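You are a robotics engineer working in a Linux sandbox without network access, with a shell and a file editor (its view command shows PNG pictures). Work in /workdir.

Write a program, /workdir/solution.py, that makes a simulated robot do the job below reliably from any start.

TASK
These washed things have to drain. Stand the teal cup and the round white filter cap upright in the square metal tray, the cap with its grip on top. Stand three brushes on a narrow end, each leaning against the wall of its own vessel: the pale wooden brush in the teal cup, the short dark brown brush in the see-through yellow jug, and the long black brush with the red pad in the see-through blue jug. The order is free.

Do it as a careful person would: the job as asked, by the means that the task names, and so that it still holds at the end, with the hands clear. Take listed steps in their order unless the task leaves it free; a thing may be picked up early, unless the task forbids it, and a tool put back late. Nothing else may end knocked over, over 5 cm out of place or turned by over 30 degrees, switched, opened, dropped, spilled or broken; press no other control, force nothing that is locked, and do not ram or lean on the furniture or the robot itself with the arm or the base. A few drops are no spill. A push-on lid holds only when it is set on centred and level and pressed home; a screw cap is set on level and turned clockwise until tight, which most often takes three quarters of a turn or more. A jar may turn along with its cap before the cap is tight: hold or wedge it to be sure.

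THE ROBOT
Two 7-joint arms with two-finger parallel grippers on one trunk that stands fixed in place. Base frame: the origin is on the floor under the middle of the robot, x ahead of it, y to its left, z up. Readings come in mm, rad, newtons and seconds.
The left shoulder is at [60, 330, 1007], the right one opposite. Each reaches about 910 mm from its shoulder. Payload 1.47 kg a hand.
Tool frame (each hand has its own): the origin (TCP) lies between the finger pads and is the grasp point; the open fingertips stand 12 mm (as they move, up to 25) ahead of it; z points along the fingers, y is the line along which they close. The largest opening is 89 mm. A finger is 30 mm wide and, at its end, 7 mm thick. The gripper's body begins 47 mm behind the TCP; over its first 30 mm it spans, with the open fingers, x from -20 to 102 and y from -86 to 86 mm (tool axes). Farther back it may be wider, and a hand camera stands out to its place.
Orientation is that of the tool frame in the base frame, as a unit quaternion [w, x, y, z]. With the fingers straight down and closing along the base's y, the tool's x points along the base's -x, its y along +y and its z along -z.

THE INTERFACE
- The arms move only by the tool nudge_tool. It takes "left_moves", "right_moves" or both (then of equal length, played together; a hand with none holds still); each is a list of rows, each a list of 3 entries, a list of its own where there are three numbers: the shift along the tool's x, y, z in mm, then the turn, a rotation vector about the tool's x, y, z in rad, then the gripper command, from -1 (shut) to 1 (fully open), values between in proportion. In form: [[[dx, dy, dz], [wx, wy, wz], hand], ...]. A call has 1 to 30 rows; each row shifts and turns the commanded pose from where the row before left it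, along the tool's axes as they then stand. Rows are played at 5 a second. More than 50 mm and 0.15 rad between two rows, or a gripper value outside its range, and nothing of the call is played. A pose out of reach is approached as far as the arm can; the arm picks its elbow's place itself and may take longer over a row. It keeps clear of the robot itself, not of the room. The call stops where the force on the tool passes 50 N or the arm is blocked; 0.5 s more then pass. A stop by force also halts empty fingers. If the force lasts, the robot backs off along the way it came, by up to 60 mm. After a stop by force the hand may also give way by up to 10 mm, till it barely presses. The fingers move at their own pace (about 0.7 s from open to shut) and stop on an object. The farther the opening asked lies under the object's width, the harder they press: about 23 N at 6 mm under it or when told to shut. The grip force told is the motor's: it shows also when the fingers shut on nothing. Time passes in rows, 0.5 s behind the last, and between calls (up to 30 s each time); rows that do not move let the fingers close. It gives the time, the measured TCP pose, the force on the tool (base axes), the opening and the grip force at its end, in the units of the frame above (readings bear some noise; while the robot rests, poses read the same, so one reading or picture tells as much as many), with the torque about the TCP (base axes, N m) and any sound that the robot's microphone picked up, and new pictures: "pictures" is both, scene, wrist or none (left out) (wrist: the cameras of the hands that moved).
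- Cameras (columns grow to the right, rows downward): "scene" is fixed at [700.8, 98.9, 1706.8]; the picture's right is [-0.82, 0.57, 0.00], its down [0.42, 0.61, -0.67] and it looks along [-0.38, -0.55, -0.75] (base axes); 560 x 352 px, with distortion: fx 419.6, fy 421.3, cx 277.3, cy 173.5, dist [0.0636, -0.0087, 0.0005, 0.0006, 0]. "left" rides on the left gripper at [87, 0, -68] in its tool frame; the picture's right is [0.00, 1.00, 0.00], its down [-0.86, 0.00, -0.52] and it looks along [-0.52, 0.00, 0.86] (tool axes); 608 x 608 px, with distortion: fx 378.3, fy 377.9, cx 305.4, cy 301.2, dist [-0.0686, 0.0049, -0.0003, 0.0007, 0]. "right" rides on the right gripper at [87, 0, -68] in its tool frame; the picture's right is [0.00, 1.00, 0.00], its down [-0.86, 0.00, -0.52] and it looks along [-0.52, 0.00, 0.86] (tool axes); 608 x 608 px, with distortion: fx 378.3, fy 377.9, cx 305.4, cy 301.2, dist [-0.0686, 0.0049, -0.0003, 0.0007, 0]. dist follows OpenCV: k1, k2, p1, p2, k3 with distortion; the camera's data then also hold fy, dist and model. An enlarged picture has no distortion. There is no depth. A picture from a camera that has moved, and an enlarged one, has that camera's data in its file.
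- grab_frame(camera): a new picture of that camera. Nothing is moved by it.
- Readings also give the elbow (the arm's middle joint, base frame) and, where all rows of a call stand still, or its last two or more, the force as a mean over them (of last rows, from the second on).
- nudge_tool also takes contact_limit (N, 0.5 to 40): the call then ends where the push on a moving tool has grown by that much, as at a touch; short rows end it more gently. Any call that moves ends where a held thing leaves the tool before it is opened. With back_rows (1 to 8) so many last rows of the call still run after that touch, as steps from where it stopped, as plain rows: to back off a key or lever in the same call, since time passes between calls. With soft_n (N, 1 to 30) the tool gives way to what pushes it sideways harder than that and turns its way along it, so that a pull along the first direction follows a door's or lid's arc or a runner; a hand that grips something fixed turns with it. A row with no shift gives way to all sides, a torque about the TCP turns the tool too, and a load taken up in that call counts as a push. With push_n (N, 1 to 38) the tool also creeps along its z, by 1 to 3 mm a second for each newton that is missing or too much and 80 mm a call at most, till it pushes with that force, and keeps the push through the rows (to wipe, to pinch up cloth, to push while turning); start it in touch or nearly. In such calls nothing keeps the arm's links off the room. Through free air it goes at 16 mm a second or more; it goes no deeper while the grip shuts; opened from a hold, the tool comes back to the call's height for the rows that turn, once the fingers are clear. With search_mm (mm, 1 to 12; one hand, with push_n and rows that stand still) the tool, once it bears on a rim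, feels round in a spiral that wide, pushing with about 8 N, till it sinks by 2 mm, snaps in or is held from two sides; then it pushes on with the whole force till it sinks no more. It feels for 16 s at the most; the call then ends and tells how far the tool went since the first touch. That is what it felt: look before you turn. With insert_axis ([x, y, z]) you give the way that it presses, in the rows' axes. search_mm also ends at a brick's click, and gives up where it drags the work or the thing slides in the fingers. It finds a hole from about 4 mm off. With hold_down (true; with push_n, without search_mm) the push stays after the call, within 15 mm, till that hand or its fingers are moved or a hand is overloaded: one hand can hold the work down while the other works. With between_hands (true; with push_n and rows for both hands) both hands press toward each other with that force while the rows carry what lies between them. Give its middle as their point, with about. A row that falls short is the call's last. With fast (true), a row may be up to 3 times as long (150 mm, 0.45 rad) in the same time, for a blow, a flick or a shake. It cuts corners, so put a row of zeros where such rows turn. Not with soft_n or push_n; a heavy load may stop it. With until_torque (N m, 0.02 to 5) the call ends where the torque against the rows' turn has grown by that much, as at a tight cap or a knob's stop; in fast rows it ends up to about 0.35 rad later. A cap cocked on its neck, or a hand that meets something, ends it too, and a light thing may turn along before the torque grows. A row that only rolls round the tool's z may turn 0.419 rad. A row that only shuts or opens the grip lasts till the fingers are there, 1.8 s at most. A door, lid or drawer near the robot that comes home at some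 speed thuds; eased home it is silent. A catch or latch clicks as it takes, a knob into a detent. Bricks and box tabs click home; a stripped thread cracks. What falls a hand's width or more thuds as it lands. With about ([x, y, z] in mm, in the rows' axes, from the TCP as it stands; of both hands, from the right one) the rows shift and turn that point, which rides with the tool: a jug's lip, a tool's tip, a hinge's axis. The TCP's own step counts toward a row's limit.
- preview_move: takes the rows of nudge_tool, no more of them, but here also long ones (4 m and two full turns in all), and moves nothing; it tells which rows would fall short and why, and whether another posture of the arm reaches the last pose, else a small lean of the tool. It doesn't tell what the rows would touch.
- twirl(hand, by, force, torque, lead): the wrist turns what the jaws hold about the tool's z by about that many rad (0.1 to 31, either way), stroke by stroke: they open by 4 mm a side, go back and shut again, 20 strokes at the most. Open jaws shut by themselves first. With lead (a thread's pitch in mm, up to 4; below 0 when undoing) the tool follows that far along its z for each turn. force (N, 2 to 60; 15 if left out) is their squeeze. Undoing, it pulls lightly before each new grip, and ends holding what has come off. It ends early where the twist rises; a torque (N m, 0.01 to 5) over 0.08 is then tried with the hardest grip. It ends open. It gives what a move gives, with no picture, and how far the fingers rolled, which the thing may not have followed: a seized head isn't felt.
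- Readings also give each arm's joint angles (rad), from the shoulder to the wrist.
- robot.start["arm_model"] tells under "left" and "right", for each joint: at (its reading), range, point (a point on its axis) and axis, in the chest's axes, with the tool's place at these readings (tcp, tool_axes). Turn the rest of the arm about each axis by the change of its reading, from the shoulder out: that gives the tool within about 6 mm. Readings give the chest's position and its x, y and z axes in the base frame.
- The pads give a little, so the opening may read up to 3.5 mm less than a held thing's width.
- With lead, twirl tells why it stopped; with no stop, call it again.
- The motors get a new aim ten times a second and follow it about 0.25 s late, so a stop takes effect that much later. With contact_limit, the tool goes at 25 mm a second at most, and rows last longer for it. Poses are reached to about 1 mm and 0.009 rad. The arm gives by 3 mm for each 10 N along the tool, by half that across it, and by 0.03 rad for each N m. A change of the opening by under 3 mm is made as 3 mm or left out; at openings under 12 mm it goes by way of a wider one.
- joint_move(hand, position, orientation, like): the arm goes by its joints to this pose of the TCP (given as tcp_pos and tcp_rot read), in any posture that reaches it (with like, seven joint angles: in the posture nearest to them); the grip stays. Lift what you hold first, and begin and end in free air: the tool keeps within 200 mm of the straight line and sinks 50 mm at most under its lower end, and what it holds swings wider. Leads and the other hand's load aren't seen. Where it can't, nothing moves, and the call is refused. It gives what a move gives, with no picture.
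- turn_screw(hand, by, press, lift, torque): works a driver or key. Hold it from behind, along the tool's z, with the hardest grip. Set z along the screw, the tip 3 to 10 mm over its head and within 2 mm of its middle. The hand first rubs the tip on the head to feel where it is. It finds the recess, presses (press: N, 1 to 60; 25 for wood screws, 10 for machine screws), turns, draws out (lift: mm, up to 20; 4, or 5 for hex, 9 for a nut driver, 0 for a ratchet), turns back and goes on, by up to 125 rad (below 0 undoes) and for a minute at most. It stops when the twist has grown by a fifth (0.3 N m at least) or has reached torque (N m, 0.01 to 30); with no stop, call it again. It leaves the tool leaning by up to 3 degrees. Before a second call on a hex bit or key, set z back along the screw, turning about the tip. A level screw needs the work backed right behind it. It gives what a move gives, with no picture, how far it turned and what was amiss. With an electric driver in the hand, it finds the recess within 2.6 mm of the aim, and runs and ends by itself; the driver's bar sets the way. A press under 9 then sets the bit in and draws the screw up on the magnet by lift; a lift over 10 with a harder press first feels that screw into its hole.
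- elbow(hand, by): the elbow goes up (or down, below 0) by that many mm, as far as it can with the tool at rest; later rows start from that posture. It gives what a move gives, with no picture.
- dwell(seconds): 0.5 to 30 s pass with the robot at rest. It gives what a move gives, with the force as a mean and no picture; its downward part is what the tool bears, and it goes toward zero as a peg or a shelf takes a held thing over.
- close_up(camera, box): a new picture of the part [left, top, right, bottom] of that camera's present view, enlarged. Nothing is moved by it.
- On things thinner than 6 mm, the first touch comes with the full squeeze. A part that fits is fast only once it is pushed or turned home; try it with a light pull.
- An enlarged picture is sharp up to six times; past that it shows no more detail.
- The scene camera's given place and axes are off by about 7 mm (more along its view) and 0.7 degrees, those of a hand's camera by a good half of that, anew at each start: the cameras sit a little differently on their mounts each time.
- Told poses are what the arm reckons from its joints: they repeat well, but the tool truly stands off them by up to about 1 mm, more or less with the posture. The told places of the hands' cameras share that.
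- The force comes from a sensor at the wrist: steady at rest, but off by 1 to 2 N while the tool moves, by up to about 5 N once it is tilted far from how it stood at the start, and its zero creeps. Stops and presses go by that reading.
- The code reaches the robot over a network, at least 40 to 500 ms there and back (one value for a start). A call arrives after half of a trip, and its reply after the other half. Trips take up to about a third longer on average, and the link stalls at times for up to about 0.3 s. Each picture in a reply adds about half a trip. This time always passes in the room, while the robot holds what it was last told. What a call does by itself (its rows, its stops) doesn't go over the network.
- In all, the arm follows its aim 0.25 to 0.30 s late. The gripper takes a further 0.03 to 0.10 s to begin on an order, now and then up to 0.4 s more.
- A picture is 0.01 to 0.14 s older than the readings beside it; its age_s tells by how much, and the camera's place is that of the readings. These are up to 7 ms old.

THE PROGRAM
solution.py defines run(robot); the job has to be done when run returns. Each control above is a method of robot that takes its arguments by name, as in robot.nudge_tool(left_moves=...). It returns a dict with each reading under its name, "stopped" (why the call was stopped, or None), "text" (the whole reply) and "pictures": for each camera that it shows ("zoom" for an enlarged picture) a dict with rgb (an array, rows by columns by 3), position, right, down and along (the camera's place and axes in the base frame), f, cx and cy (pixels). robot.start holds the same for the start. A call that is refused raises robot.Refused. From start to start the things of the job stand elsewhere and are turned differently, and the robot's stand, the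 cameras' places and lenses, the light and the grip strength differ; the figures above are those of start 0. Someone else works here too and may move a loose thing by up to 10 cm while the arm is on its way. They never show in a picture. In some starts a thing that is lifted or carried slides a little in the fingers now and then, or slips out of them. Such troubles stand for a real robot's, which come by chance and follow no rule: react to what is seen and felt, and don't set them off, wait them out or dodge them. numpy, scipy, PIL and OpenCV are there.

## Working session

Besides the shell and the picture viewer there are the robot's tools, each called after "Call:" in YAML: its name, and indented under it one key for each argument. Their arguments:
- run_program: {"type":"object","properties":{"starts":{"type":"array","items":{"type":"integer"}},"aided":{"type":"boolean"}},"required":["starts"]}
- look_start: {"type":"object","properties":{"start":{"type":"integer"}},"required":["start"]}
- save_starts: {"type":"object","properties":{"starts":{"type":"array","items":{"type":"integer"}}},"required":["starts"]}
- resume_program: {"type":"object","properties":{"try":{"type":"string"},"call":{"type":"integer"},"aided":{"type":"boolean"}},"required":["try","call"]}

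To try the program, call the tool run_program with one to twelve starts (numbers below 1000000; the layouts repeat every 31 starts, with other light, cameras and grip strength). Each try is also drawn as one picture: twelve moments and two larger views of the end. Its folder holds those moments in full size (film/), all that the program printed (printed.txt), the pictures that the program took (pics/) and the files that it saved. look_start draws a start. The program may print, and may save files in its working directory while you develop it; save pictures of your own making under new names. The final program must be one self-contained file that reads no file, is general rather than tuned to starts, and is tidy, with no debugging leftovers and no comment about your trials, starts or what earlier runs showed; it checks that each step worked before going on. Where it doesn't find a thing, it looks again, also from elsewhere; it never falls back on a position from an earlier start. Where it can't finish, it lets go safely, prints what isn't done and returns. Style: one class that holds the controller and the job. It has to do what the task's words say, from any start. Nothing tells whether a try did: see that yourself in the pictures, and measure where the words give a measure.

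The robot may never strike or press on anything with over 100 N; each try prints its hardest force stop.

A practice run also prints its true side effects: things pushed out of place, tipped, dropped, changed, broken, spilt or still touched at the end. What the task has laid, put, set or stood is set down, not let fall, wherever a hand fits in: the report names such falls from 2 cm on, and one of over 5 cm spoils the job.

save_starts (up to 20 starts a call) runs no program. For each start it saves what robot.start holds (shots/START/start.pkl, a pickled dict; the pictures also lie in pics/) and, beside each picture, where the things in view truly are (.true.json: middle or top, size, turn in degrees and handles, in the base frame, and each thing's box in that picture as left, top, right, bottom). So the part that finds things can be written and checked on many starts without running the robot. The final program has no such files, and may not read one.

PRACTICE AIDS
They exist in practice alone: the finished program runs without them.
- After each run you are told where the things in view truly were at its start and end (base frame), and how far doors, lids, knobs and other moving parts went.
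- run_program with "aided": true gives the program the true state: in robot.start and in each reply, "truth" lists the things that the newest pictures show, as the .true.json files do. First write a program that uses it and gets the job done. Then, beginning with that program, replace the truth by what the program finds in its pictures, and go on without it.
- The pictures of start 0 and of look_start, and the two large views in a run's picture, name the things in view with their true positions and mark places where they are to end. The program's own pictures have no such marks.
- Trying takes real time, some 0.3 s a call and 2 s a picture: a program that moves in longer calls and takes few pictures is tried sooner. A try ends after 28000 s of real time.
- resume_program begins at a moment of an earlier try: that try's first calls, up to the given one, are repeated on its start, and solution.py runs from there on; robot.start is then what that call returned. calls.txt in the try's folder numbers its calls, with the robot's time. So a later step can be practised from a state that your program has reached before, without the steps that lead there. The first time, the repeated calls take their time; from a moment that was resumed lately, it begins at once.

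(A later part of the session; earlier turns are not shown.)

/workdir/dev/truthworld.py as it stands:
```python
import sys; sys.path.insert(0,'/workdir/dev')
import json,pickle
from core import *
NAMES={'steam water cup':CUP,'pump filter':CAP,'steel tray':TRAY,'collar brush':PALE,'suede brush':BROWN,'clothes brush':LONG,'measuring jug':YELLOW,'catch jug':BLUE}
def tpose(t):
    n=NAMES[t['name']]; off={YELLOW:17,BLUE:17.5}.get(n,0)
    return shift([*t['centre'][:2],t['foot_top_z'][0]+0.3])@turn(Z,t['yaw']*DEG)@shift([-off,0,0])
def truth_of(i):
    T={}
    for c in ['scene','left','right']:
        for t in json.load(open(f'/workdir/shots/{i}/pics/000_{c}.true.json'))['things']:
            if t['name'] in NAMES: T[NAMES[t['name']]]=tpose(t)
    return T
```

View /workdir/viz/ends.png

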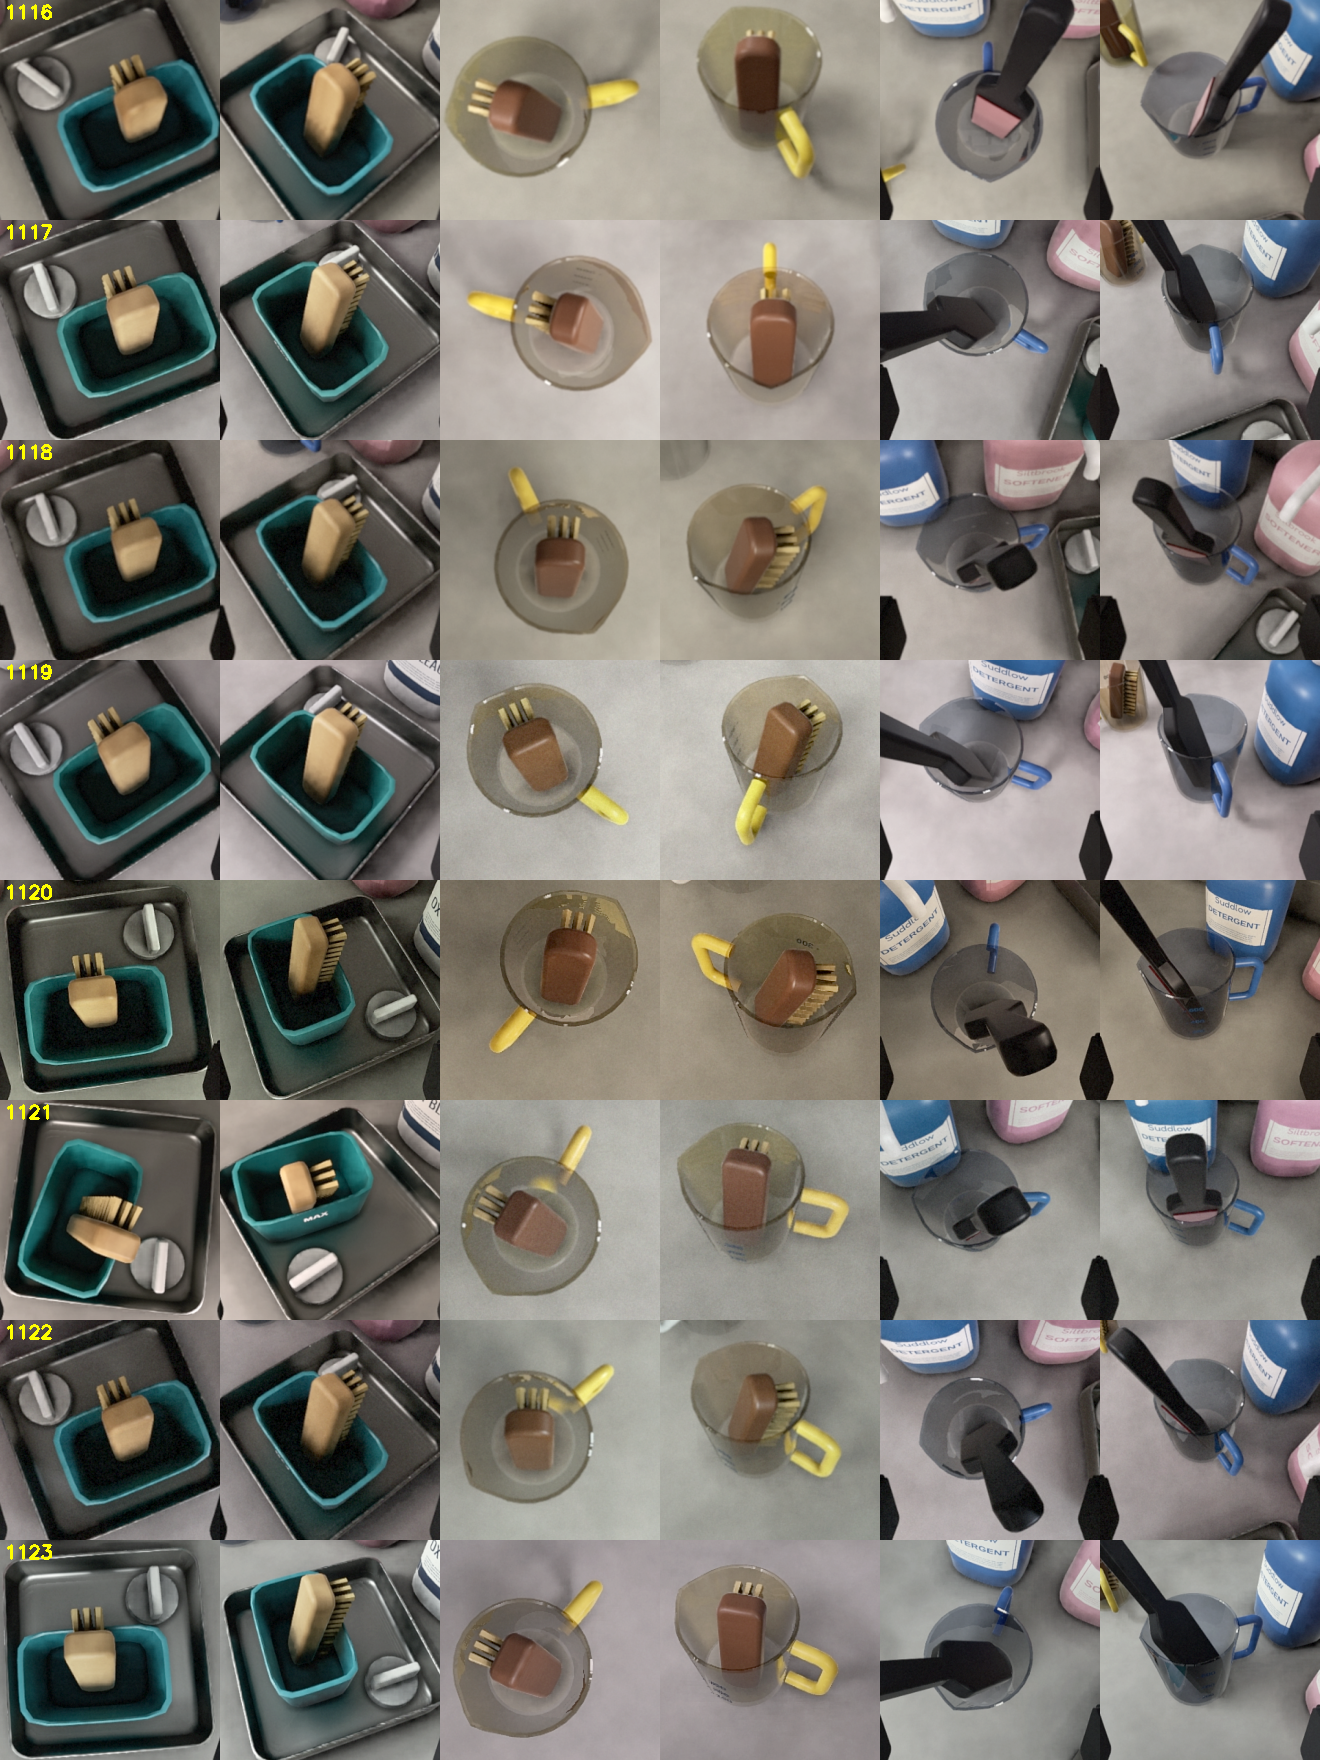

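Call:
run_program:
  starts: [1124,1125,1126,1127,1128,1129,1130,1131]

```text
start 1124: the program ran to its end; ended at 558 s after 257 calls; force stops 0; side effects: none; picture: runs/024_start1124/film.png
truly, at the start (base frame, mm): clothes brush middle [540.0, -94.0, 902.0], turned 90.0 degrees; catch jug middle [788.0, 0.0, 949.0], turned -85.0 degrees; suede brush middle [613.0, 54.0, 912.0], turned 93.0 degrees; measuring jug middle [766.0, 179.0, 941.0], turned -42.0 degrees; steam water cup middle [650.0, -106.0, 924.0], turned 0.0 degrees; steel tray middle [771.0, -323.0, 914.0], turned -76.0 degrees; pump filter middle [576.0, -340.0, 910.0], turned 80.0 degrees; collar brush middle [570.0, -266.0, 912.0], turned 0.0 degrees
truly, at the end (base frame, mm): clothes brush middle [755.0, 8.0, 1015.0], turned -160.0 degrees; catch jug middle [788.0, 0.0, 949.0], turned -85.0 degrees; suede brush middle [759.0, 193.0, 943.0], turned 17.0 degrees; measuring jug middle [766.0, 179.0, 941.0], turned -42.0 degrees; steam water cup middle [748.0, -342.0, 928.0], turned -76.0 degrees; steel tray middle [771.0, -323.0, 914.0], turned -76.0 degrees; pump filter middle [810.0, -254.0, 914.0], turned -166.0 degrees; collar brush middle [764.0, -338.0, 958.0], turned -166.0 degrees
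truly, parts that move: detergent pump slides from 0 (shut) to 18 (open) mm: -0 at the start, -0 to -0 on the way, -0 at the end; softener pump slides from 0 (shut) to 18 (open) mm: -0 at the start, -0 to -0 on the way, -0 at the end; water distiller switch turns from -7 (shut) to 7 (open) degrees: -7 at the start, -7 to -7 on the way, -7 at the end; dial turns from 0 (shut) to 355 (open) degrees: 0 at the start, 0 to 0 on the way, 0 at the end; oxy bleach pump slides from 0 (shut) to 18 (open) mm: -0 at the start, -0 to -0 on the way, -0 at the end; water distiller head turns from 0 (shut) to 100 (open) degrees: -0 at the start, -0 to -0 on the way, -0 at the end; top rag chest drawer slides from 0 (shut) to 475 (open) mm: 0 at the start, 0 to 0 on the way, 0 at the end; second rag chest drawer slides from 0 (shut) to 475 (open) mm: 0 at the start, 0 to 0 on the way, 0 at the end

start 1125: the program ran to its end; ended at 495 s after 219 calls; force stops 0; side effects: none; picture: runs/024_start1125/film.png
truly, at the start (base frame, mm): clothes brush middle [532.0, -41.0, 915.0], turned 89.0 degrees; catch jug middle [809.0, -24.0, 962.0], turned 111.0 degrees; suede brush middle [634.0, 101.0, 926.0], turned -47.0 degrees; measuring jug middle [706.0, 280.0, 955.0], turned -62.0 degrees; steam water cup middle [642.0, -55.0, 938.0], turned -1.0 degrees; steel tray middle [767.0, -283.0, 927.0], turned -170.0 degrees; pump filter middle [569.0, -291.0, 924.0], turned -125.0 degrees; collar brush middle [560.0, -214.0, 926.0], turned -1.0 degrees
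truly, at the end (base frame, mm): clothes brush middle [788.0, -25.0, 1029.0], turned 151.0 degrees; catch jug middle [809.0, -24.0, 962.0], turned 111.0 degrees; suede brush middle [704.0, 301.0, 957.0], turned -152.0 degrees; measuring jug middle [706.0, 280.0, 955.0], turned -62.0 degrees; steam water cup middle [744.0, -301.0, 942.0], turned -80.0 degrees; steel tray middle [767.0, -283.0, 927.0], turned -170.0 degrees; pump filter middle [813.0, -217.0, 928.0], turned -170.0 degrees; collar brush middle [760.0, -298.0, 971.0], turned -170.0 degrees; denim patch middle [267.0, -607.0, 906.0], its own corners [[200.0, -682.0, 906.0], [337.0, -673.0, 907.0], [332.0, -536.0, 906.0], [196.0, -545.0, 908.0]], 100% lying open
truly, parts that move: dial turns from 0 (shut) to 355 (open) degrees: 0 at the start, 0 to 0 on the way, 0 at the end; detergent pump slides from 0 (shut) to 18 (open) mm: -0 at the start, -0 to -0 on the way, -0 at the end; softener pump slides from 0 (shut) to 18 (open) mm: -0 at the start, -0 to -0 on the way, -0 at the end; water distiller switch turns from -7 (shut) to 7 (open) degrees: -7 at the start, -7 to -7 on the way, -7 at the end; water distiller head turns from 0 (shut) to 100 (open) degrees: -0 at the start, -0 to -0 on the way, -0 at the end; oxy bleach pump slides from 0 (shut) to 18 (open) mm: -0 at the start, -0 to -0 on the way, -0 at the end; top rag chest drawer slides from 0 (shut) to 475 (open) mm: 0 at the start, 0 to 0 on the way, 0 at the end; second rag chest drawer slides from 0 (shut) to 475 (open) mm: 0 at the start, 0 to 0 on the way, 0 at the end

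start 1126: the program ran to its end; ended at 423 s after 197 calls; force stops 0; side effects: none; picture: runs/024_start1126/film.png
truly, at the start (base frame, mm): clothes brush middle [370.0, -447.0, 904.0], turned 46.0 degrees; catch jug middle [616.0, -561.0, 951.0], turned -145.0 degrees; suede brush middle [554.0, -411.0, 914.0], turned 155.0 degrees; measuring jug middle [671.0, -358.0, 943.0], turned -60.0 degrees; steam water cup middle [441.0, -532.0, 926.0], turned -44.0 degrees; steel tray middle [403.0, -745.0, 916.0], turned -44.0 degrees; pump filter middle [165.0, -612.0, 912.0], turned -31.0 degrees; collar brush middle [272.0, -592.0, 914.0], turned -44.0 degrees
truly, at the end (base frame, mm): clothes brush middle [603.0, -561.0, 1018.0], turned -159.0 degrees; catch jug middle [616.0, -561.0, 951.0], turned -144.0 degrees; suede brush middle [670.0, -341.0, 946.0], turned -3.0 degrees; measuring jug middle [672.0, -357.0, 943.0], turned -61.0 degrees; steam water cup middle [382.0, -707.0, 930.0], turned -134.0 degrees; steel tray middle [403.0, -745.0, 916.0], turned -44.0 degrees; pump filter middle [481.0, -745.0, 916.0], turned 166.0 degrees; collar brush middle [393.0, -719.0, 959.0], turned -44.0 degrees
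truly, parts that move: softener pump slides from 0 (shut) to 18 (open) mm: -0 at the start, -0 to -0 on the way, -0 at the end; detergent pump slides from 0 (shut) to 18 (open) mm: -0 at the start, -0 to -0 on the way, -0 at the end; oxy bleach pump slides from 0 (shut) to 18 (open) mm: -0 at the start, -0 to -0 on the way, -0 at the end; dial turns from 0 (shut) to 355 (open) degrees: 0 at the start, 0 to 0 on the way, 0 at the end; top rag chest drawer slides from 0 (shut) to 475 (open) mm: 0 at the start, 0 to 0 on the way, 0 at the end; second rag chest drawer slides from 0 (shut) to 475 (open) mm: 0 at the start, 0 to 0 on the way, 0 at the end; water distiller switch turns from -7 (shut) to 7 (open) degrees: -7 at the start, -7 to -7 on the way, -7 at the end; water distiller head turns from 0 (shut) to 100 (open) degrees: -0 at the start, -0 to -0 on the way, -0 at the end

start 1127: the program ran to its end; ended at 474 s after 216 calls; force stops 0; side effects: none; picture: runs/024_start1127/film.png
truly, at the start (base frame, mm): clothes brush middle [531.0, -32.0, 908.0], turned 91.0 degrees; catch jug middle [797.0, -18.0, 955.0], turned -82.0 degrees; suede brush middle [659.0, 126.0, 918.0], turned 164.0 degrees; measuring jug middle [684.0, 264.0, 948.0], turned 58.0 degrees; steam water cup middle [641.0, -41.0, 931.0], turned 1.0 degrees; steel tray middle [776.0, -288.0, 920.0], turned -2.0 degrees; pump filter middle [577.0, -293.0, 916.0], turned 1.0 degrees; collar brush middle [565.0, -203.0, 918.0], turned 1.0 degrees
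truly, at the end (base frame, mm): clothes brush middle [765.0, 12.0, 1023.0], turned 156.0 degrees; catch jug middle [796.0, -18.0, 955.0], turned -82.0 degrees; suede brush middle [680.0, 252.0, 950.0], turned 29.0 degrees; measuring jug middle [684.0, 264.0, 948.0], turned 58.0 degrees; steam water cup middle [752.0, -275.0, 935.0], turned -92.0 degrees; steel tray middle [776.0, -288.0, 920.0], turned -2.0 degrees; pump filter middle [831.0, -346.0, 920.0], turned -2.0 degrees; collar brush middle [768.0, -275.0, 964.0], turned 178.0 degrees; denim patch middle [286.0, -606.0, 899.0], its own corners [[222.0, -684.0, 898.0], [359.0, -669.0, 900.0], [349.0, -532.0, 899.0], [213.0, -546.0, 901.0]], 100% lying open
truly, parts that move: dial turns from 0 (shut) to 355 (open) degrees: 0 at the start, 0 to 0 on the way, 0 at the end; detergent pump slides from 0 (shut) to 18 (open) mm: -0 at the start, -0 to -0 on the way, -0 at the end; softener pump slides from 0 (shut) to 18 (open) mm: -0 at the start, -0 to -0 on the way, -0 at the end; water distiller switch turns from -7 (shut) to 7 (open) degrees: -7 at the start, -7 to -7 on the way, -7 at the end; water distiller head turns from 0 (shut) to 100 (open) degrees: -0 at the start, -0 to -0 on the way, -0 at the end; oxy bleach pump slides from 0 (shut) to 18 (open) mm: -0 at the start, -0 to -0 on the way, -0 at the end; top rag chest drawer slides from 0 (shut) to 475 (open) mm: 0 at the start, 0 to 0 on the way, 0 at the end; second rag chest drawer slides from 0 (shut) to 475 (open) mm: 0 at the start, 0 to 0 on the way, 0 at the end

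start 1128: the program ran to its end; ended at 596 s after 250 calls; force stops 0; side effects: none; picture: runs/024_start1128/film.png
truly, at the start (base frame, mm): clothes brush middle [603.0, -13.0, 917.0], turned 96.0 degrees; catch jug middle [870.0, 73.0, 964.0], turned -167.0 degrees; suede brush middle [707.0, 104.0, 927.0], turned -118.0 degrees; measuring jug middle [785.0, 251.0, 956.0], turned -141.0 degrees; steam water cup middle [713.0, -13.0, 939.0], turned 6.0 degrees; steel tray middle [854.0, -226.0, 929.0], turned -160.0 degrees; pump filter middle [651.0, -265.0, 925.0], turned 178.0 degrees; collar brush middle [621.0, -182.0, 927.0], turned -4.0 degrees
truly, at the end (base frame, mm): clothes brush middle [858.0, 71.0, 1022.0], turned -168.0 degrees; catch jug middle [871.0, 73.0, 964.0], turned -167.0 degrees; suede brush middle [809.0, 263.0, 959.0], turned -6.0 degrees; measuring jug middle [787.0, 252.0, 956.0], turned -142.0 degrees; steam water cup middle [835.0, -204.0, 943.0], turned 6.0 degrees; steel tray middle [854.0, -226.0, 929.0], turned -160.0 degrees; pump filter middle [821.0, -296.0, 929.0], turned -159.0 degrees; collar brush middle [874.0, -199.0, 973.0], turned -174.0 degrees; denim patch middle [410.0, -607.0, 908.0], its own corners [[352.0, -690.0, 907.0], [487.0, -663.0, 909.0], [465.0, -528.0, 908.0], [331.0, -554.0, 909.0]], 100% lying open
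truly, parts that move: label printer word dial turns from 0 (shut) to 180 (open) degrees: 0 at the start, 0 to 0 on the way, 0 at the end; water distiller head turns from 0 (shut) to 100 (open) degrees: -0 at the start, -0 to -0 on the way, -0 at the end; water distiller switch turns from -7 (shut) to 7 (open) degrees: -7 at the start, -7 to -7 on the way, -7 at the end; top third findings cabinet drawer slides from 0 (shut) to 125 (open) mm: 0 at the start, 0 to 0 on the way, 0 at the end; top second findings cabinet drawer slides from 0 (shut) to 125 (open) mm: 0 at the start, 0 to 0 on the way, 0 at the end; detergent pump slides from 0 (shut) to 18 (open) mm: -0 at the start, -0 to -0 on the way, -0 at the end; softener pump slides from 0 (shut) to 18 (open) mm: -0 at the start, -0 to -0 on the way, -0 at the end; dial turns from 0 (shut) to 355 (open) degrees: 0 at the start, 0 to 0 on the way, 0 at the end

start 1129: the program ran to its end; ended at 501 s after 215 calls; force stops 0; side effects: none; picture: runs/024_start1129/film.png
truly, at the start (base frame, mm): clothes brush middle [510.0, -65.0, 915.0], turned 89.0 degrees; catch jug middle [788.0, -56.0, 962.0], turned -116.0 degrees; suede brush middle [612.0, 12.0, 925.0], turned -3.0 degrees; measuring jug middle [675.0, 165.0, 955.0], turned 107.0 degrees; steam water cup middle [620.0, -81.0, 938.0], turned -1.0 degrees; steel tray middle [735.0, -264.0, 927.0], turned -1.0 degrees; pump filter middle [551.0, -308.0, 923.0], turned 106.0 degrees; collar brush middle [468.0, -261.0, 925.0], turned 91.0 degrees
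truly, at the end (base frame, mm): clothes brush middle [768.0, -27.0, 1029.0], turned 155.0 degrees; catch jug middle [788.0, -56.0, 962.0], turned -116.0 degrees; suede brush middle [683.0, 141.0, 957.0], turned 123.0 degrees; measuring jug middle [675.0, 165.0, 955.0], turned 107.0 degrees; steam water cup middle [711.0, -277.0, 942.0], turned -77.0 degrees; steel tray middle [735.0, -264.0, 927.0], turned -1.0 degrees; pump filter middle [794.0, -211.0, 927.0], turned 29.0 degrees; collar brush middle [726.0, -273.0, 971.0], turned -167.0 degrees
truly, parts that move: softener pump slides from 0 (shut) to 18 (open) mm: -0 at the start, -0 to -0 on the way, -0 at the end; detergent pump slides from 0 (shut) to 18 (open) mm: -0 at the start, -0 to -0 on the way, -0 at the end; water distiller switch turns from -7 (shut) to 7 (open) degrees: -7 at the start, -7 to -7 on the way, -7 at the end; water distiller head turns from 0 (shut) to 100 (open) degrees: -0 at the start, -0 to -0 on the way, -0 at the end; dial turns from 0 (shut) to 355 (open) degrees: 0 at the start, 0 to 0 on the way, 0 at the end; oxy bleach pump slides from 0 (shut) to 18 (open) mm: -0 at the start, -0 to -0 on the way, -0 at the end

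start 1130: the program ran to its end; ended at 584 s after 283 calls; force stops 0; side effects: none; picture: runs/024_start1130/film.png
truly, at the start (base frame, mm): clothes brush middle [555.0, -12.0, 909.0], turned 93.0 degrees; catch jug middle [822.0, 10.0, 956.0], turned 3.0 degrees; suede brush middle [670.0, 101.0, 920.0], turned -49.0 degrees; measuring jug middle [724.0, 300.0, 949.0], turned 39.0 degrees; steam water cup middle [666.0, -19.0, 932.0], turned 3.0 degrees; steel tray middle [794.0, -193.0, 921.0], turned 3.0 degrees; pump filter middle [645.0, -268.0, 918.0], turned -71.0 degrees; collar brush middle [538.0, -232.0, 920.0], turned 102.0 degrees
truly, at the end (base frame, mm): clothes brush middle [773.0, -7.0, 1023.0], turned -149.0 degrees; catch jug middle [820.0, 10.0, 956.0], turned -1.0 degrees; suede brush middle [714.0, 292.0, 951.0], turned -143.0 degrees; measuring jug middle [724.0, 300.0, 949.0], turned 39.0 degrees; steam water cup middle [795.0, -178.0, 936.0], turned -42.0 degrees; steel tray middle [794.0, -193.0, 921.0], turned 3.0 degrees; pump filter middle [742.0, -252.0, 922.0], turned 2.0 degrees; collar brush middle [785.0, -191.0, 965.0], turned 48.0 degrees; denim patch middle [326.0, -593.0, 900.0], its own corners [[264.0, -672.0, 900.0], [400.0, -654.0, 901.0], [387.0, -517.0, 900.0], [251.0, -535.0, 902.0]], 100% lying open
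truly, parts that move: water distiller head turns from 0 (shut) to 100 (open) degrees: -0 at the start, -0 to -0 on the way, -0 at the end; water distiller switch turns from -7 (shut) to 7 (open) degrees: -7 at the start, -7 to -7 on the way, -7 at the end; top second findings cabinet drawer slides from 0 (shut) to 125 (open) mm: 0 at the start, 0 to 0 on the way, 0 at the end; top left findings cabinet drawer slides from 0 (shut) to 125 (open) mm: 0 at the start, 0 to 0 on the way, 0 at the end; toggle bin turns from 0 (shut) to 42 (open) degrees: -0 at the start, -0 to -0 on the way, -0 at the end; dial turns from 0 (shut) to 355 (open) degrees: 0 at the start, 0 to 0 on the way, 0 at the end; detergent pump slides from 0 (shut) to 18 (open) mm: -0 at the start, -0 to -0 on the way, -0 at the end; softener pump slides from 0 (shut) to 18 (open) mm: -0 at the start, -0 to -0 on the way, -0 at the end

start 1131: the program ran to its end; ended at 597 s after 263 calls; force stops 0; side effects: catch jug was pushed out of place; picture: runs/024_start1131/film.png
truly, at the start (base frame, mm): clothes brush middle [409.0, 412.0, 914.0], turned 141.0 degrees; catch jug middle [530.0, 636.0, 961.0], turned 149.0 degrees; suede brush middle [368.0, 595.0, 924.0], turned 8.0 degrees; measuring jug middle [290.0, 782.0, 953.0], turned 176.0 degrees; steam water cup middle [488.0, 489.0, 936.0], turned 51.0 degrees; steel tray middle [730.0, 421.0, 926.0], turned 145.0 degrees; pump filter middle [601.0, 239.0, 922.0], turned 30.0 degrees; collar brush middle [562.0, 326.0, 924.0], turned 51.0 degrees
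truly, at the end (base frame, mm): clothes brush middle [607.0, 630.0, 1019.0], turned -129.0 degrees; catch jug middle [609.0, 661.0, 961.0], turned 159.0 degrees; suede brush middle [314.0, 779.0, 955.0], turned 178.0 degrees; measuring jug middle [290.0, 781.0, 953.0], turned 176.0 degrees; steam water cup middle [716.0, 419.0, 940.0], turned -80.0 degrees; steel tray middle [730.0, 421.0, 926.0], turned 145.0 degrees; pump filter middle [808.0, 437.0, 926.0], turned 26.0 degrees; collar brush middle [732.0, 423.0, 970.0], turned -170.0 degrees; label printer middle [569.0, -457.0, 953.0], turned -129.0 degrees
truly, parts that move: label printer tape lid turns from 0 (shut) to 100 (open) degrees: -0 at the start, -0 to -0 on the way, -0 at the end; label printer word dial turns from 0 (shut) to 180 (open) degrees: 0 at the start, 0 to 0 on the way, 0 at the end; label printer switch turns from -7 (shut) to 7 (open) degrees: -7 at the start, -7 to -7 on the way, -7 at the end; dial turns from 0 (shut) to 355 (open) degrees: 0 at the start, 0 to 0 on the way, 0 at the end; detergent pump slides from 0 (shut) to 18 (open) mm: -0 at the start, -0 to -0 on the way, -0 at the end; softener pump slides from 0 (shut) to 18 (open) mm: -0 at the start, -0 to -0 on the way, -0 at the end; water distiller head turns from 0 (shut) to 100 (open) degrees: -0 at the start, -0 to -0 on the way, -0 at the end; water distiller switch turns from -7 (shut) to 7 (open) degrees: -7 at the start, -7 to -7 on the way, -7 at the end
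```

View /workdir/runs/024_start1131/film.png

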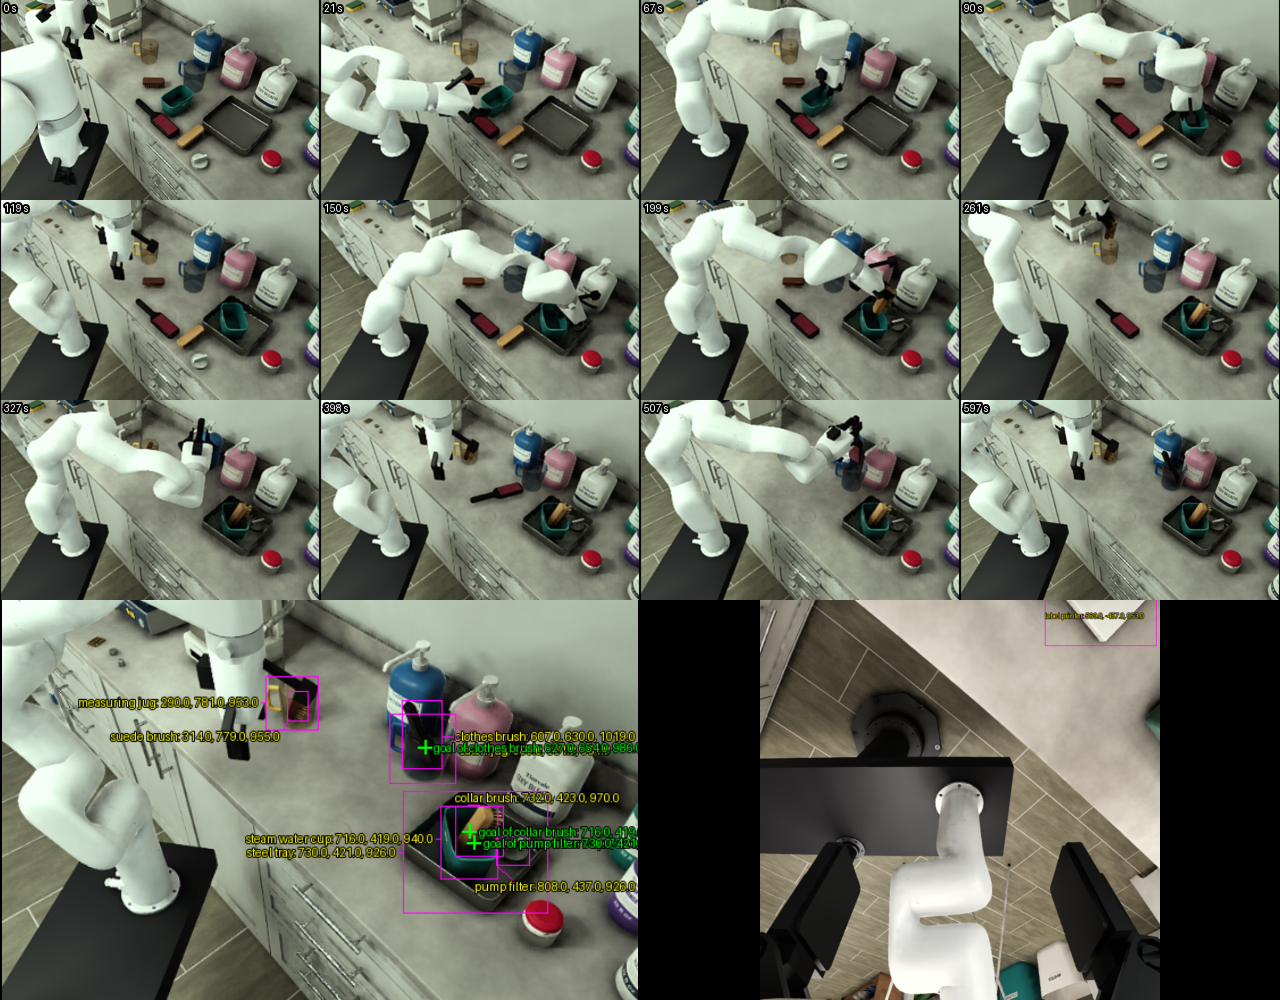

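```bash
cd /workdir && cat runs/024_start*/printed.txt; cut -c1-170 runs/024_start1131/calls.txt | sed -n 1,270p | awk 'NR>130'; ls runs/024_start1131/pics | grep png | tr '\n' ' '; cat dev/wrapper_plain.py
```

```text
131 270.3 s nudge_tool
132 270.5 s grab_frame
133 270.8 s close_up
134 272.7 s nudge_tool
135 276.5 s nudge_tool
136 277.8 s nudge_tool
137 280.1 s nudge_tool
138 286.9 s nudge_tool
139 288.0 s nudge_tool
140 288.2 s close_up
141 292.0 s nudge_tool
142 292.4 s grab_frame
143 296.2 s nudge_tool
144 296.4 s grab_frame
145 301.3 s nudge_tool
146 303.3 s close_up
147 303.6 s close_up
148 303.9 s close_up
149 309.5 s nudge_tool
150 309.6 s grab_frame
151 310.0 s close_up
152 311.5 s nudge_tool
153 315.7 s nudge_tool
154 315.9 s grab_frame
155 316.2 s close_up
156 318.9 s nudge_tool
157 320.4 s nudge_tool
158 326.7 s nudge_tool
159 326.9 s grab_frame
160 327.2 s close_up
161 335.0 s nudge_tool
162 335.2 s grab_frame
163 335.5 s close_up
164 339.2 s nudge_tool
165 339.4 s grab_frame
166 339.8 s close_up
167 343.2 s nudge_tool
168 344.9 s nudge_tool
169 348.2 s nudge_tool
170 350.8 s nudge_tool
171 351.1 s close_up
172 353.6 s nudge_tool
173 353.8 s grab_frame
174 357.1 s nudge_tool
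175 357.3 s grab_frame
176 363.9 s nudge_tool
177 364.1 s grab_frame
178 367.4 s nudge_tool
179 397.5 s close_up
180 397.8 s close_up
181 398.2 s close_up
182 400.2 s close_up
183 404.1 s nudge_tool
184 404.2 s grab_frame
185 408.6 s nudge_tool
186 408.7 s grab_frame
187 413.3 s nudge_tool
188 418.7 s nudge_tool
189 418.9 s grab_frame
190 419.2 s close_up
191 420.8 s nudge_tool
192 424.9 s nudge_tool
193 425.1 s grab_frame
194 425.5 s close_up
195 427.6 s nudge_tool
196 429.1 s nudge_tool
197 430.8 s nudge_tool
198 434.1 s nudge_tool
199 436.8 s nudge_tool
200 437.0 s close_up
201 439.6 s nudge_tool
202 439.8 s grab_frame
203 443.1 s nudge_tool
204 443.2 s grab_frame
205 450.2 s nudge_tool
206 450.4 s grab_frame
207 453.8 s nudge_tool
208 480.5 s close_up
209 480.8 s close_up
210 481.1 s close_up
211 487.0 s nudge_tool
212 487.1 s grab_frame
213 487.5 s close_up
214 489.1 s nudge_tool
215 493.3 s nudge_tool
216 493.4 s grab_frame
217 493.8 s close_up
218 495.9 s nudge_tool
219 497.4 s nudge_tool
220 504.8 s nudge_tool
221 506.7 s nudge_tool
222 506.9 s grab_frame
223 507.2 s close_up
224 508.8 s nudge_tool
225 514.7 s nudge_tool
226 514.9 s grab_frame
227 515.2 s close_up
228 517.2 s nudge_tool
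229 519.9 s nudge_tool
230 521.4 s nudge_tool
231 523.8 s nudge_tool
232 530.0 s nudge_tool
233 531.2 s joint_move
234 531.4 s close_up
235 534.9 s nudge_tool
236 535.1 s grab_frame
237 539.1 s nudge_tool
238 539.3 s grab_frame
239 543.7 s nudge_tool
240 545.2 s joint_move
241 548.3 s close_up
242 548.6 s close_up
243 548.9 s close_up
244 551.0 s close_up
245 554.4 s nudge_tool
246 554.6 s grab_frame
247 558.9 s nudge_tool
248 559.0 s grab_frame
249 563.0 s nudge_tool
250 564.7 s joint_move
251 568.1 s close_up
252 571.9 s nudge_tool
253 572.1 s grab_frame
254 576.2 s nudge_tool
255 576.4 s grab_frame
256 581.4 s nudge_tool
257 583.4 s close_up
258 587.0 s nudge_tool
259 587.2 s grab_frame
260 591.5 s nudge_tool
261 591.6 s grab_frame
262 596.0 s nudge_tool
263 597.2 s joint_move
000_left.png 000_right.png 000_scene.png 007_scene.png 008_zoom.png 009_zoom.png 010_zoom.png 013_left.png 015_left.png 018_left.png 022_left.png 026_left.png 030_left.png 031_zoom.png 035_left.png 036_zoom.png 041_left.png 042_zoom.png 046_left.png 047_zoom.png 056_zoom.png 058_left.png 061_left.png 064_zoom.png 066_zoom.png 067_zoom.png 070_left.png 071_zoom.png 074_left.png 075_zoom.png 080_left.png 081_zoom.png 085_left.png 086_zoom.png 095_zoom.png 097_left.png 099_left.png 103_zoom.png 104_zoom.png 105_zoom.png 108_left.png 109_zoom.png 112_left.png 113_zoom.png 118_left.png 119_zoom.png 122_left.png 123_zoom.png 130_zoom.png 132_left.png 135_left.png 138_zoom.png 139_zoom.png 140_zoom.png 143_left.png 144_zoom.png 147_left.png 148_zoom.png 154_left.png 155_zoom.png 158_left.png 159_zoom.png 167_zoom.png 170_left.png 172_left.png 174_zoom.png 175_zoom.png 176_zoom.png 179_left.png 180_zoom.png 183_left.png 184_zoom.png 189_left.png 190_zoom.png 192_left.png 193_zoom.png 195_left.png 196_zoom.png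 202_zoom.png 204_left.png 206_left.png 209_left.png 211_zoom.png 213_zoom.png 214_zoom.png 215_zoom.png 217_left.png 219_left.png 223_left.png 224_zoom.png 227_left.png 228_zoom.png 234_zoom.png 236_left.png 239_left.png 241_left.png 243_zoom.png 245_zoom.png 246_zoom.png 248_left.png 249_zoom.png 252_left.png 253_zoom.png 259_left.png 260_zoom.png 263_left.png 264_zoom.png 271_zoom.png 274_left.png 276_left.png 279_zoom.png 280_zoom.png 281_zoom.png 282_zoom.png 284_left.png 286_left.png 290_zoom.png 292_left.png 294_left.png 296_zoom.png 298_left.png 300_left.png import sys; sys.path.insert(0,'/workdir/dev')
import os; os.environ['OMP_NUM_THREADS']='1'; os.environ['OPENBLAS_NUM_THREADS']='1'
import logged,scramble
def run(robot):
    sys.stdout=open('log.txt','w',buffering=1); logged.run(logged.Tap(robot))
```

```bash
cd /workdir && python - <<'E'
import cv2,numpy as np
d='runs/024_start1131/pics/'
N='175_zoom 183_left 184_zoom 189_left 190_zoom 192_left 193_zoom 195_left 196_zoom 202_zoom 204_left 227_left 228_zoom 234_zoom 236_left 260_zoom'.split()
T=[]
for n in N:
    im=cv2.imread(d+n+'.png'); h,w=im.shape[:2]; s=min(440/w,380/h); im=cv2.resize(im,None,fx=s,fy=s,interpolation=cv2.INTER_AREA)
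    t=np.zeros((380,440,3),'u1'); t[:im.shape[0],:im.shape[1]]=(255*(im/255.)**.75).astype('u1'); cv2.putText(t,n,(4,18),0,.6,(0,255,255),2); T.append(t)
cv2.imwrite('viz/m1131.png',np.vstack([np.hstack(T[i:i+4]) for i in range(0,16,4)]))
E
cat dev/logged.py | head -120
```

```text
"""Development only: the program with a log and a record of all calls."""
from truthworld import *
import time,traceback
np.set_printoptions(precision=1,suppress=True,linewidth=200)
def pack(o):
    o=dict(o); o['pictures']={k:{**p,'rgb':cv2.imencode('.png',p['rgb'])[1]} for k,p in (o.get('pictures') or {}).items()}; return o
def unpack(o):
    o=dict(o); o['pictures']={k:{**p,'rgb':cv2.imdecode(p['rgb'],1)} for k,p in o['pictures'].items()}; return o
class Tap:
    def __init__(s,robot):
        s.robot=robot; s.start=robot.start; s.Refused=robot.Refused; s.n=0; s.truth={}; s.f=open('calls.pkl','wb'); pickle.dump(pack(s.start),s.f); s.note(s.start)
    def note(s,o):
        for t in o.get('truth') or []:
            if t['name'] in NAMES and o.get('pictures'): s.truth[NAMES[t['name']]]=t
    def __getattr__(s,m):
        def call(**k):
            s.n+=1
            try: o=getattr(s.robot,m)(**k)
            except s.Refused as e: print('   REFUSED',m,e); pickle.dump((m,k,None),s.f); raise
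            pickle.dump((m,k,pack(o)),s.f); s.f.flush(); s.note(o); return o
        return call
class Replay(Tap):
    class Refused(Exception): pass
    def __init__(s,folder):
        s.f=open(folder+'/calls.pkl','rb'); s.start=unpack(pickle.load(s.f)); s.n=0; s.truth={}; s.note(s.start)
    def __getattr__(s,m):
        def call(**k):
            s.n+=1; m0,k0,o=pickle.load(s.f); assert m0==m,(s.n,m0,m)
            if o is None: raise s.Refused()
            s.note(o); return unpack(o)
        return call
short=lambda n:n and {CUP:'cup',CAP:'cap',TRAY:'tray',PALE:'pale',BROWN:'brown',LONG:'long',YELLOW:'yel',BLUE:'blue',ROOM:'room'}[n]
class Logged(Drainer):
    def log(s,*a): print(f"#{s.robot.n}",*a)
    def off(s,n,T):
        t=s.robot.truth.get(n)
        if not t: return ''
        e=carry(T,MODELS[n].middle)-t['centre']
        return f"e({e[0]:.0f},{e[1]:.0f},{e[2]:.0f})"+(f" tilt {np.arccos(np.clip(T[2,2],-1,1))/DEG:.0f}/{t['tilt']:.0f}" if t['tilt']>2 or T[2,2]<.999 else '')
    def view(s,p,c):
        v=super().view(p,c); v.call=s.robot.n; return v
    def best_of(s,views,n,guess,rival):
        r=super().best_of(views,n,guess,rival)
        if not isinstance(s.robot,Replay): pickle.dump(dict(calls=[(v.call,v.camera) for v in views],name=n,at=dict(s.at),mounts=s.mounts,table=s.table,load=s.load and vars(s.load).copy(),result=r,truth=dict(s.robot.truth),n=s.robot.n),open('cases.pkl','ab'))
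        pass; mv=s.differ(n,r[1],s.at[n]); rd=s.differ(n,r[1],rival[1])
        line=f"{short(n)} {''.join(v.camera[0] for v in views)} m{r[0]:.2f}"+(f" rival{rival[0]:.2f}@{rd:.0f}" if rd>6 else '')+f" mv{mv:.1f} {s.off(n,r[1])}"
        if not(s.quiet and mv<6 and r[0]>.4): s.log('   see',line)
        return r
    quiet=False
    def review(s):
        s.quiet=True; super().review(); s.quiet=False
    def inspect(s,*n):
        q,s.quiet=s.quiet,False; s.log(' inspect',*map(short,n)); super().inspect(*n); s.quiet=q
    def recover(s,n,p):
        s.log(' RECOVER',short(n)); super().recover(n,p)
        if n not in s.at: s.log(' LOST',short(n))
    def locate_load(s,views):
        n=s.load.name; T=s.at[n]; m=s.match(views,n,T); super().locate_load(views)
        s.log('   load',short(n),f'prior m{m:.2f}',s.off(n,T),'APPLIED '+s.off(n,s.at[n]) if s.at[n] is not T else '')
    def fallen(s,views,n,*a):
        r=super().fallen(views,n,*a); s.log('   fallen',short(n),f'{r[0]:.2f}',s.off(n,r[1])); return r
    def find_counter(s):
        super().find_counter(); s.first_room=s.at[ROOM]; s.log('counter found')
    def survey(s):
        super().survey(); s.log('survey',f'table {s.table:.1f}','room moved %.0f %.2f'%apart(s.first_room,s.at[ROOM]),*[short(n)+s.off(n,T) for n,T in s.at.items()])
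    def travel(s,h,*a):
        r=super().travel(h,*a)
        if r: s.log('   TRAVEL',h,r)
        return r
    def play(s,h,*a,**k):
        r=super().play(h,*a,**k)
        if r and k.get('contact_limit')!=3: s.log('   STOP',h,r,s.state[h+'_ft_force'])
        s.last_stop=r; return r
    def set_grip(s,h,o):
        super().set_grip(h,o); s.log(f"   grip {o:.0f} -> {s.width(h)} {s.state[h+'_grip_force']}N"+(f" touch={bool(s.touch[0])} dz{s.touch[1]:.1f}" if getattr(s,'touch',None) else '')); s.touch=None
    def line(s,h,*g,**k):
        r=super().line(h,*g,**k)
        if k.get('contact_limit')==3: s.touch=(r,s.tool(h)[2,3]-g[0][2,3]-9)
        return r
    def desc(s,m):
        if not m: return 'NONE'
        return f"{m.hold.hand} ->{short(m.vessel)} cost {m.cost:.1f} tilt {np.arccos(-m.tools[2][2,2])/DEG:.0f}"
    def next_move(s,names):
        n,m=super().next_move(names); s.log('PLAN',short(n),s.desc(m),'of',*map(short,names)); return n,m
    def replan(s,*a):
        m=super().replan(*a); s.log('  replan',s.desc(m)); return m
    def take(s,n,t):
        r=super().take(n,t); s.log('  take',r); return r
    def look_at_seat(s,*a):
        r=super().look_at_seat(*a); s.log(f'   seat shift {r:.1f} w{s.width(s.load.hand)}'); return r
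    def put(s,m):
        n=s.load.name; super().put(m); s.log('  put',short(n),'done' if s.is_done(n) else 'NOT DONE')
    def still_held(s):
        n,p=s.robot.n,s.middle(s.load.name)-s.table*Z; r=super().still_held()
        if not r: s.log('  DROPPED at call',n,p)
        return r
    def finish(s):
        super().finish()
        for n in LEANS:
            t=s.robot.truth
            if n in s.at and VESSEL[n] in s.at: s.log('END',short(n),'est',terms(n,s.at[VESSEL[n]],s.at[n]),*(['true',terms(n,tpose(t[VESSEL[n]]),true_pose(n,t[n],s.at[n]))] if n in t else []))
def terms(name,Tv,Tb):
    v=MODELS[VESSEL[name]]; T=inverse(Tv)@Tb; P=carry(T,MODELS[name].points); up=P[(P[:,2]>v.rim/2)&(P[:,2]<v.rim)]
    if not len(up): return 'out'
    return f"L{np.arccos(abs(T[2,0]))/DEG:.0f}{'b' if T[2,2]>.05 else 'k' if T[2,2]<-.05 else 's'} F{P[:,2].min()-v.floor:.0f} G{-(up@v.walls[:,:3].T+v.walls[:,3]).max():.0f}"
def true_pose(n,t,near):
    if t['tilt']<1.5: return tpose(t)
    best=[]
    for s,k,flip in product((1,-1),(0,1),(0,1)):
        T=turn(Z,t['yaw']*DEG+k*np.pi)@turn(Y,s*t['tilt']*DEG)@turn(Z,flip*np.pi); T=shift(t['centre']-carry(T,MODELS[n].middle))@T; best.append((apart(T,near)[1],T))
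    return min(best,key=lambda p:p[0])[1]
def run(robot,cls=Logged):
    d=cls(robot)
    try: d.work(); d.finish()
    except Exception: traceback.print_exc(file=sys.stdout)
    print('end clock',d.state['clock'],'cpu',round(time.process_time())); return d
```

View /workdir/viz/m1131.png

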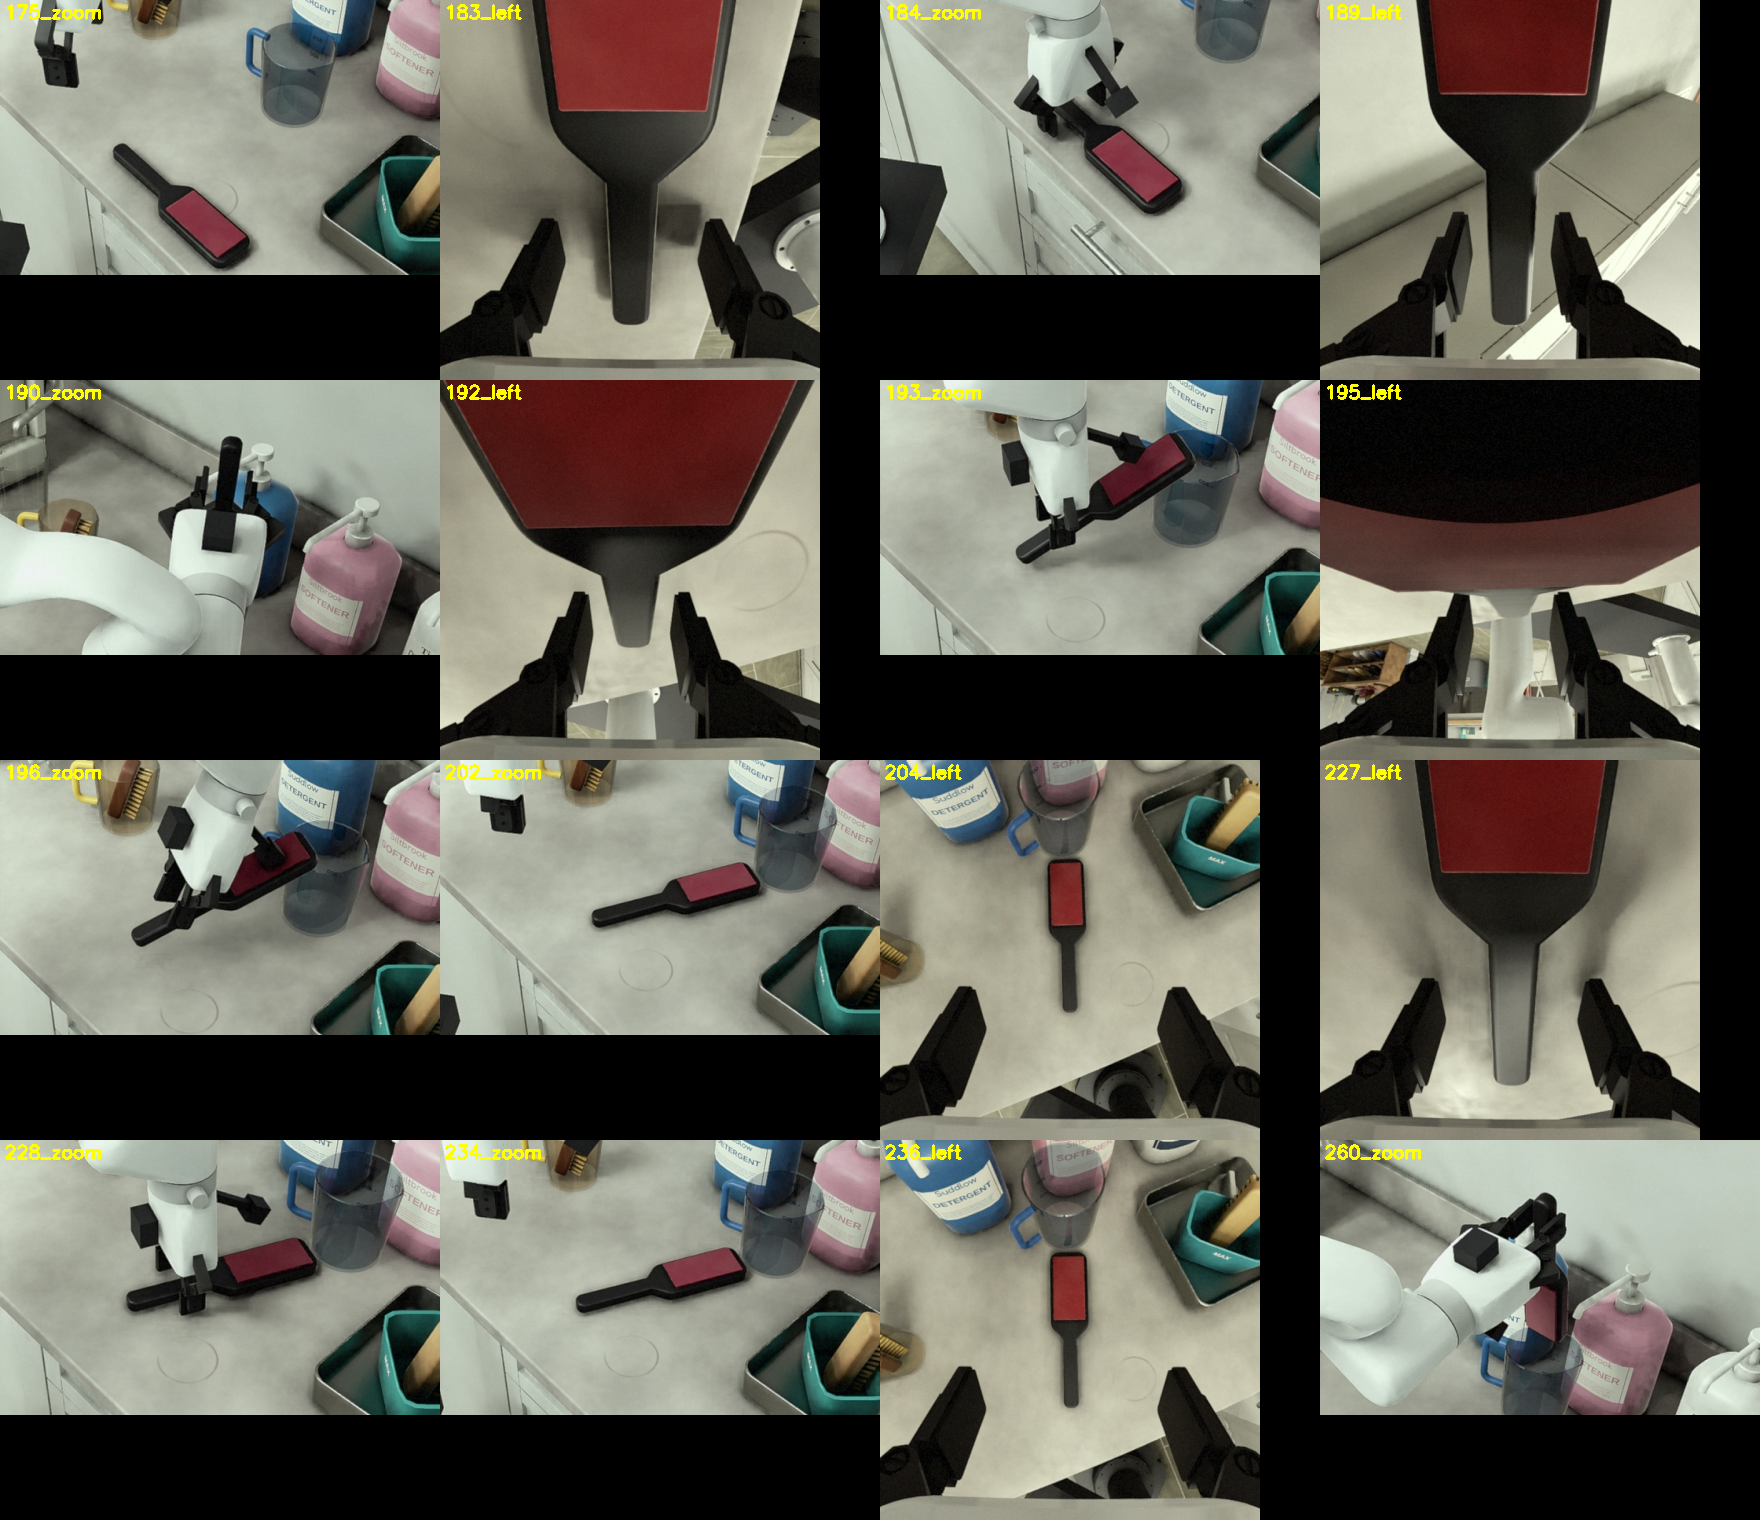

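```bash
cd /workdir && cp dev/wrapper_plain.py solution.py
```

```text
(no output)
```

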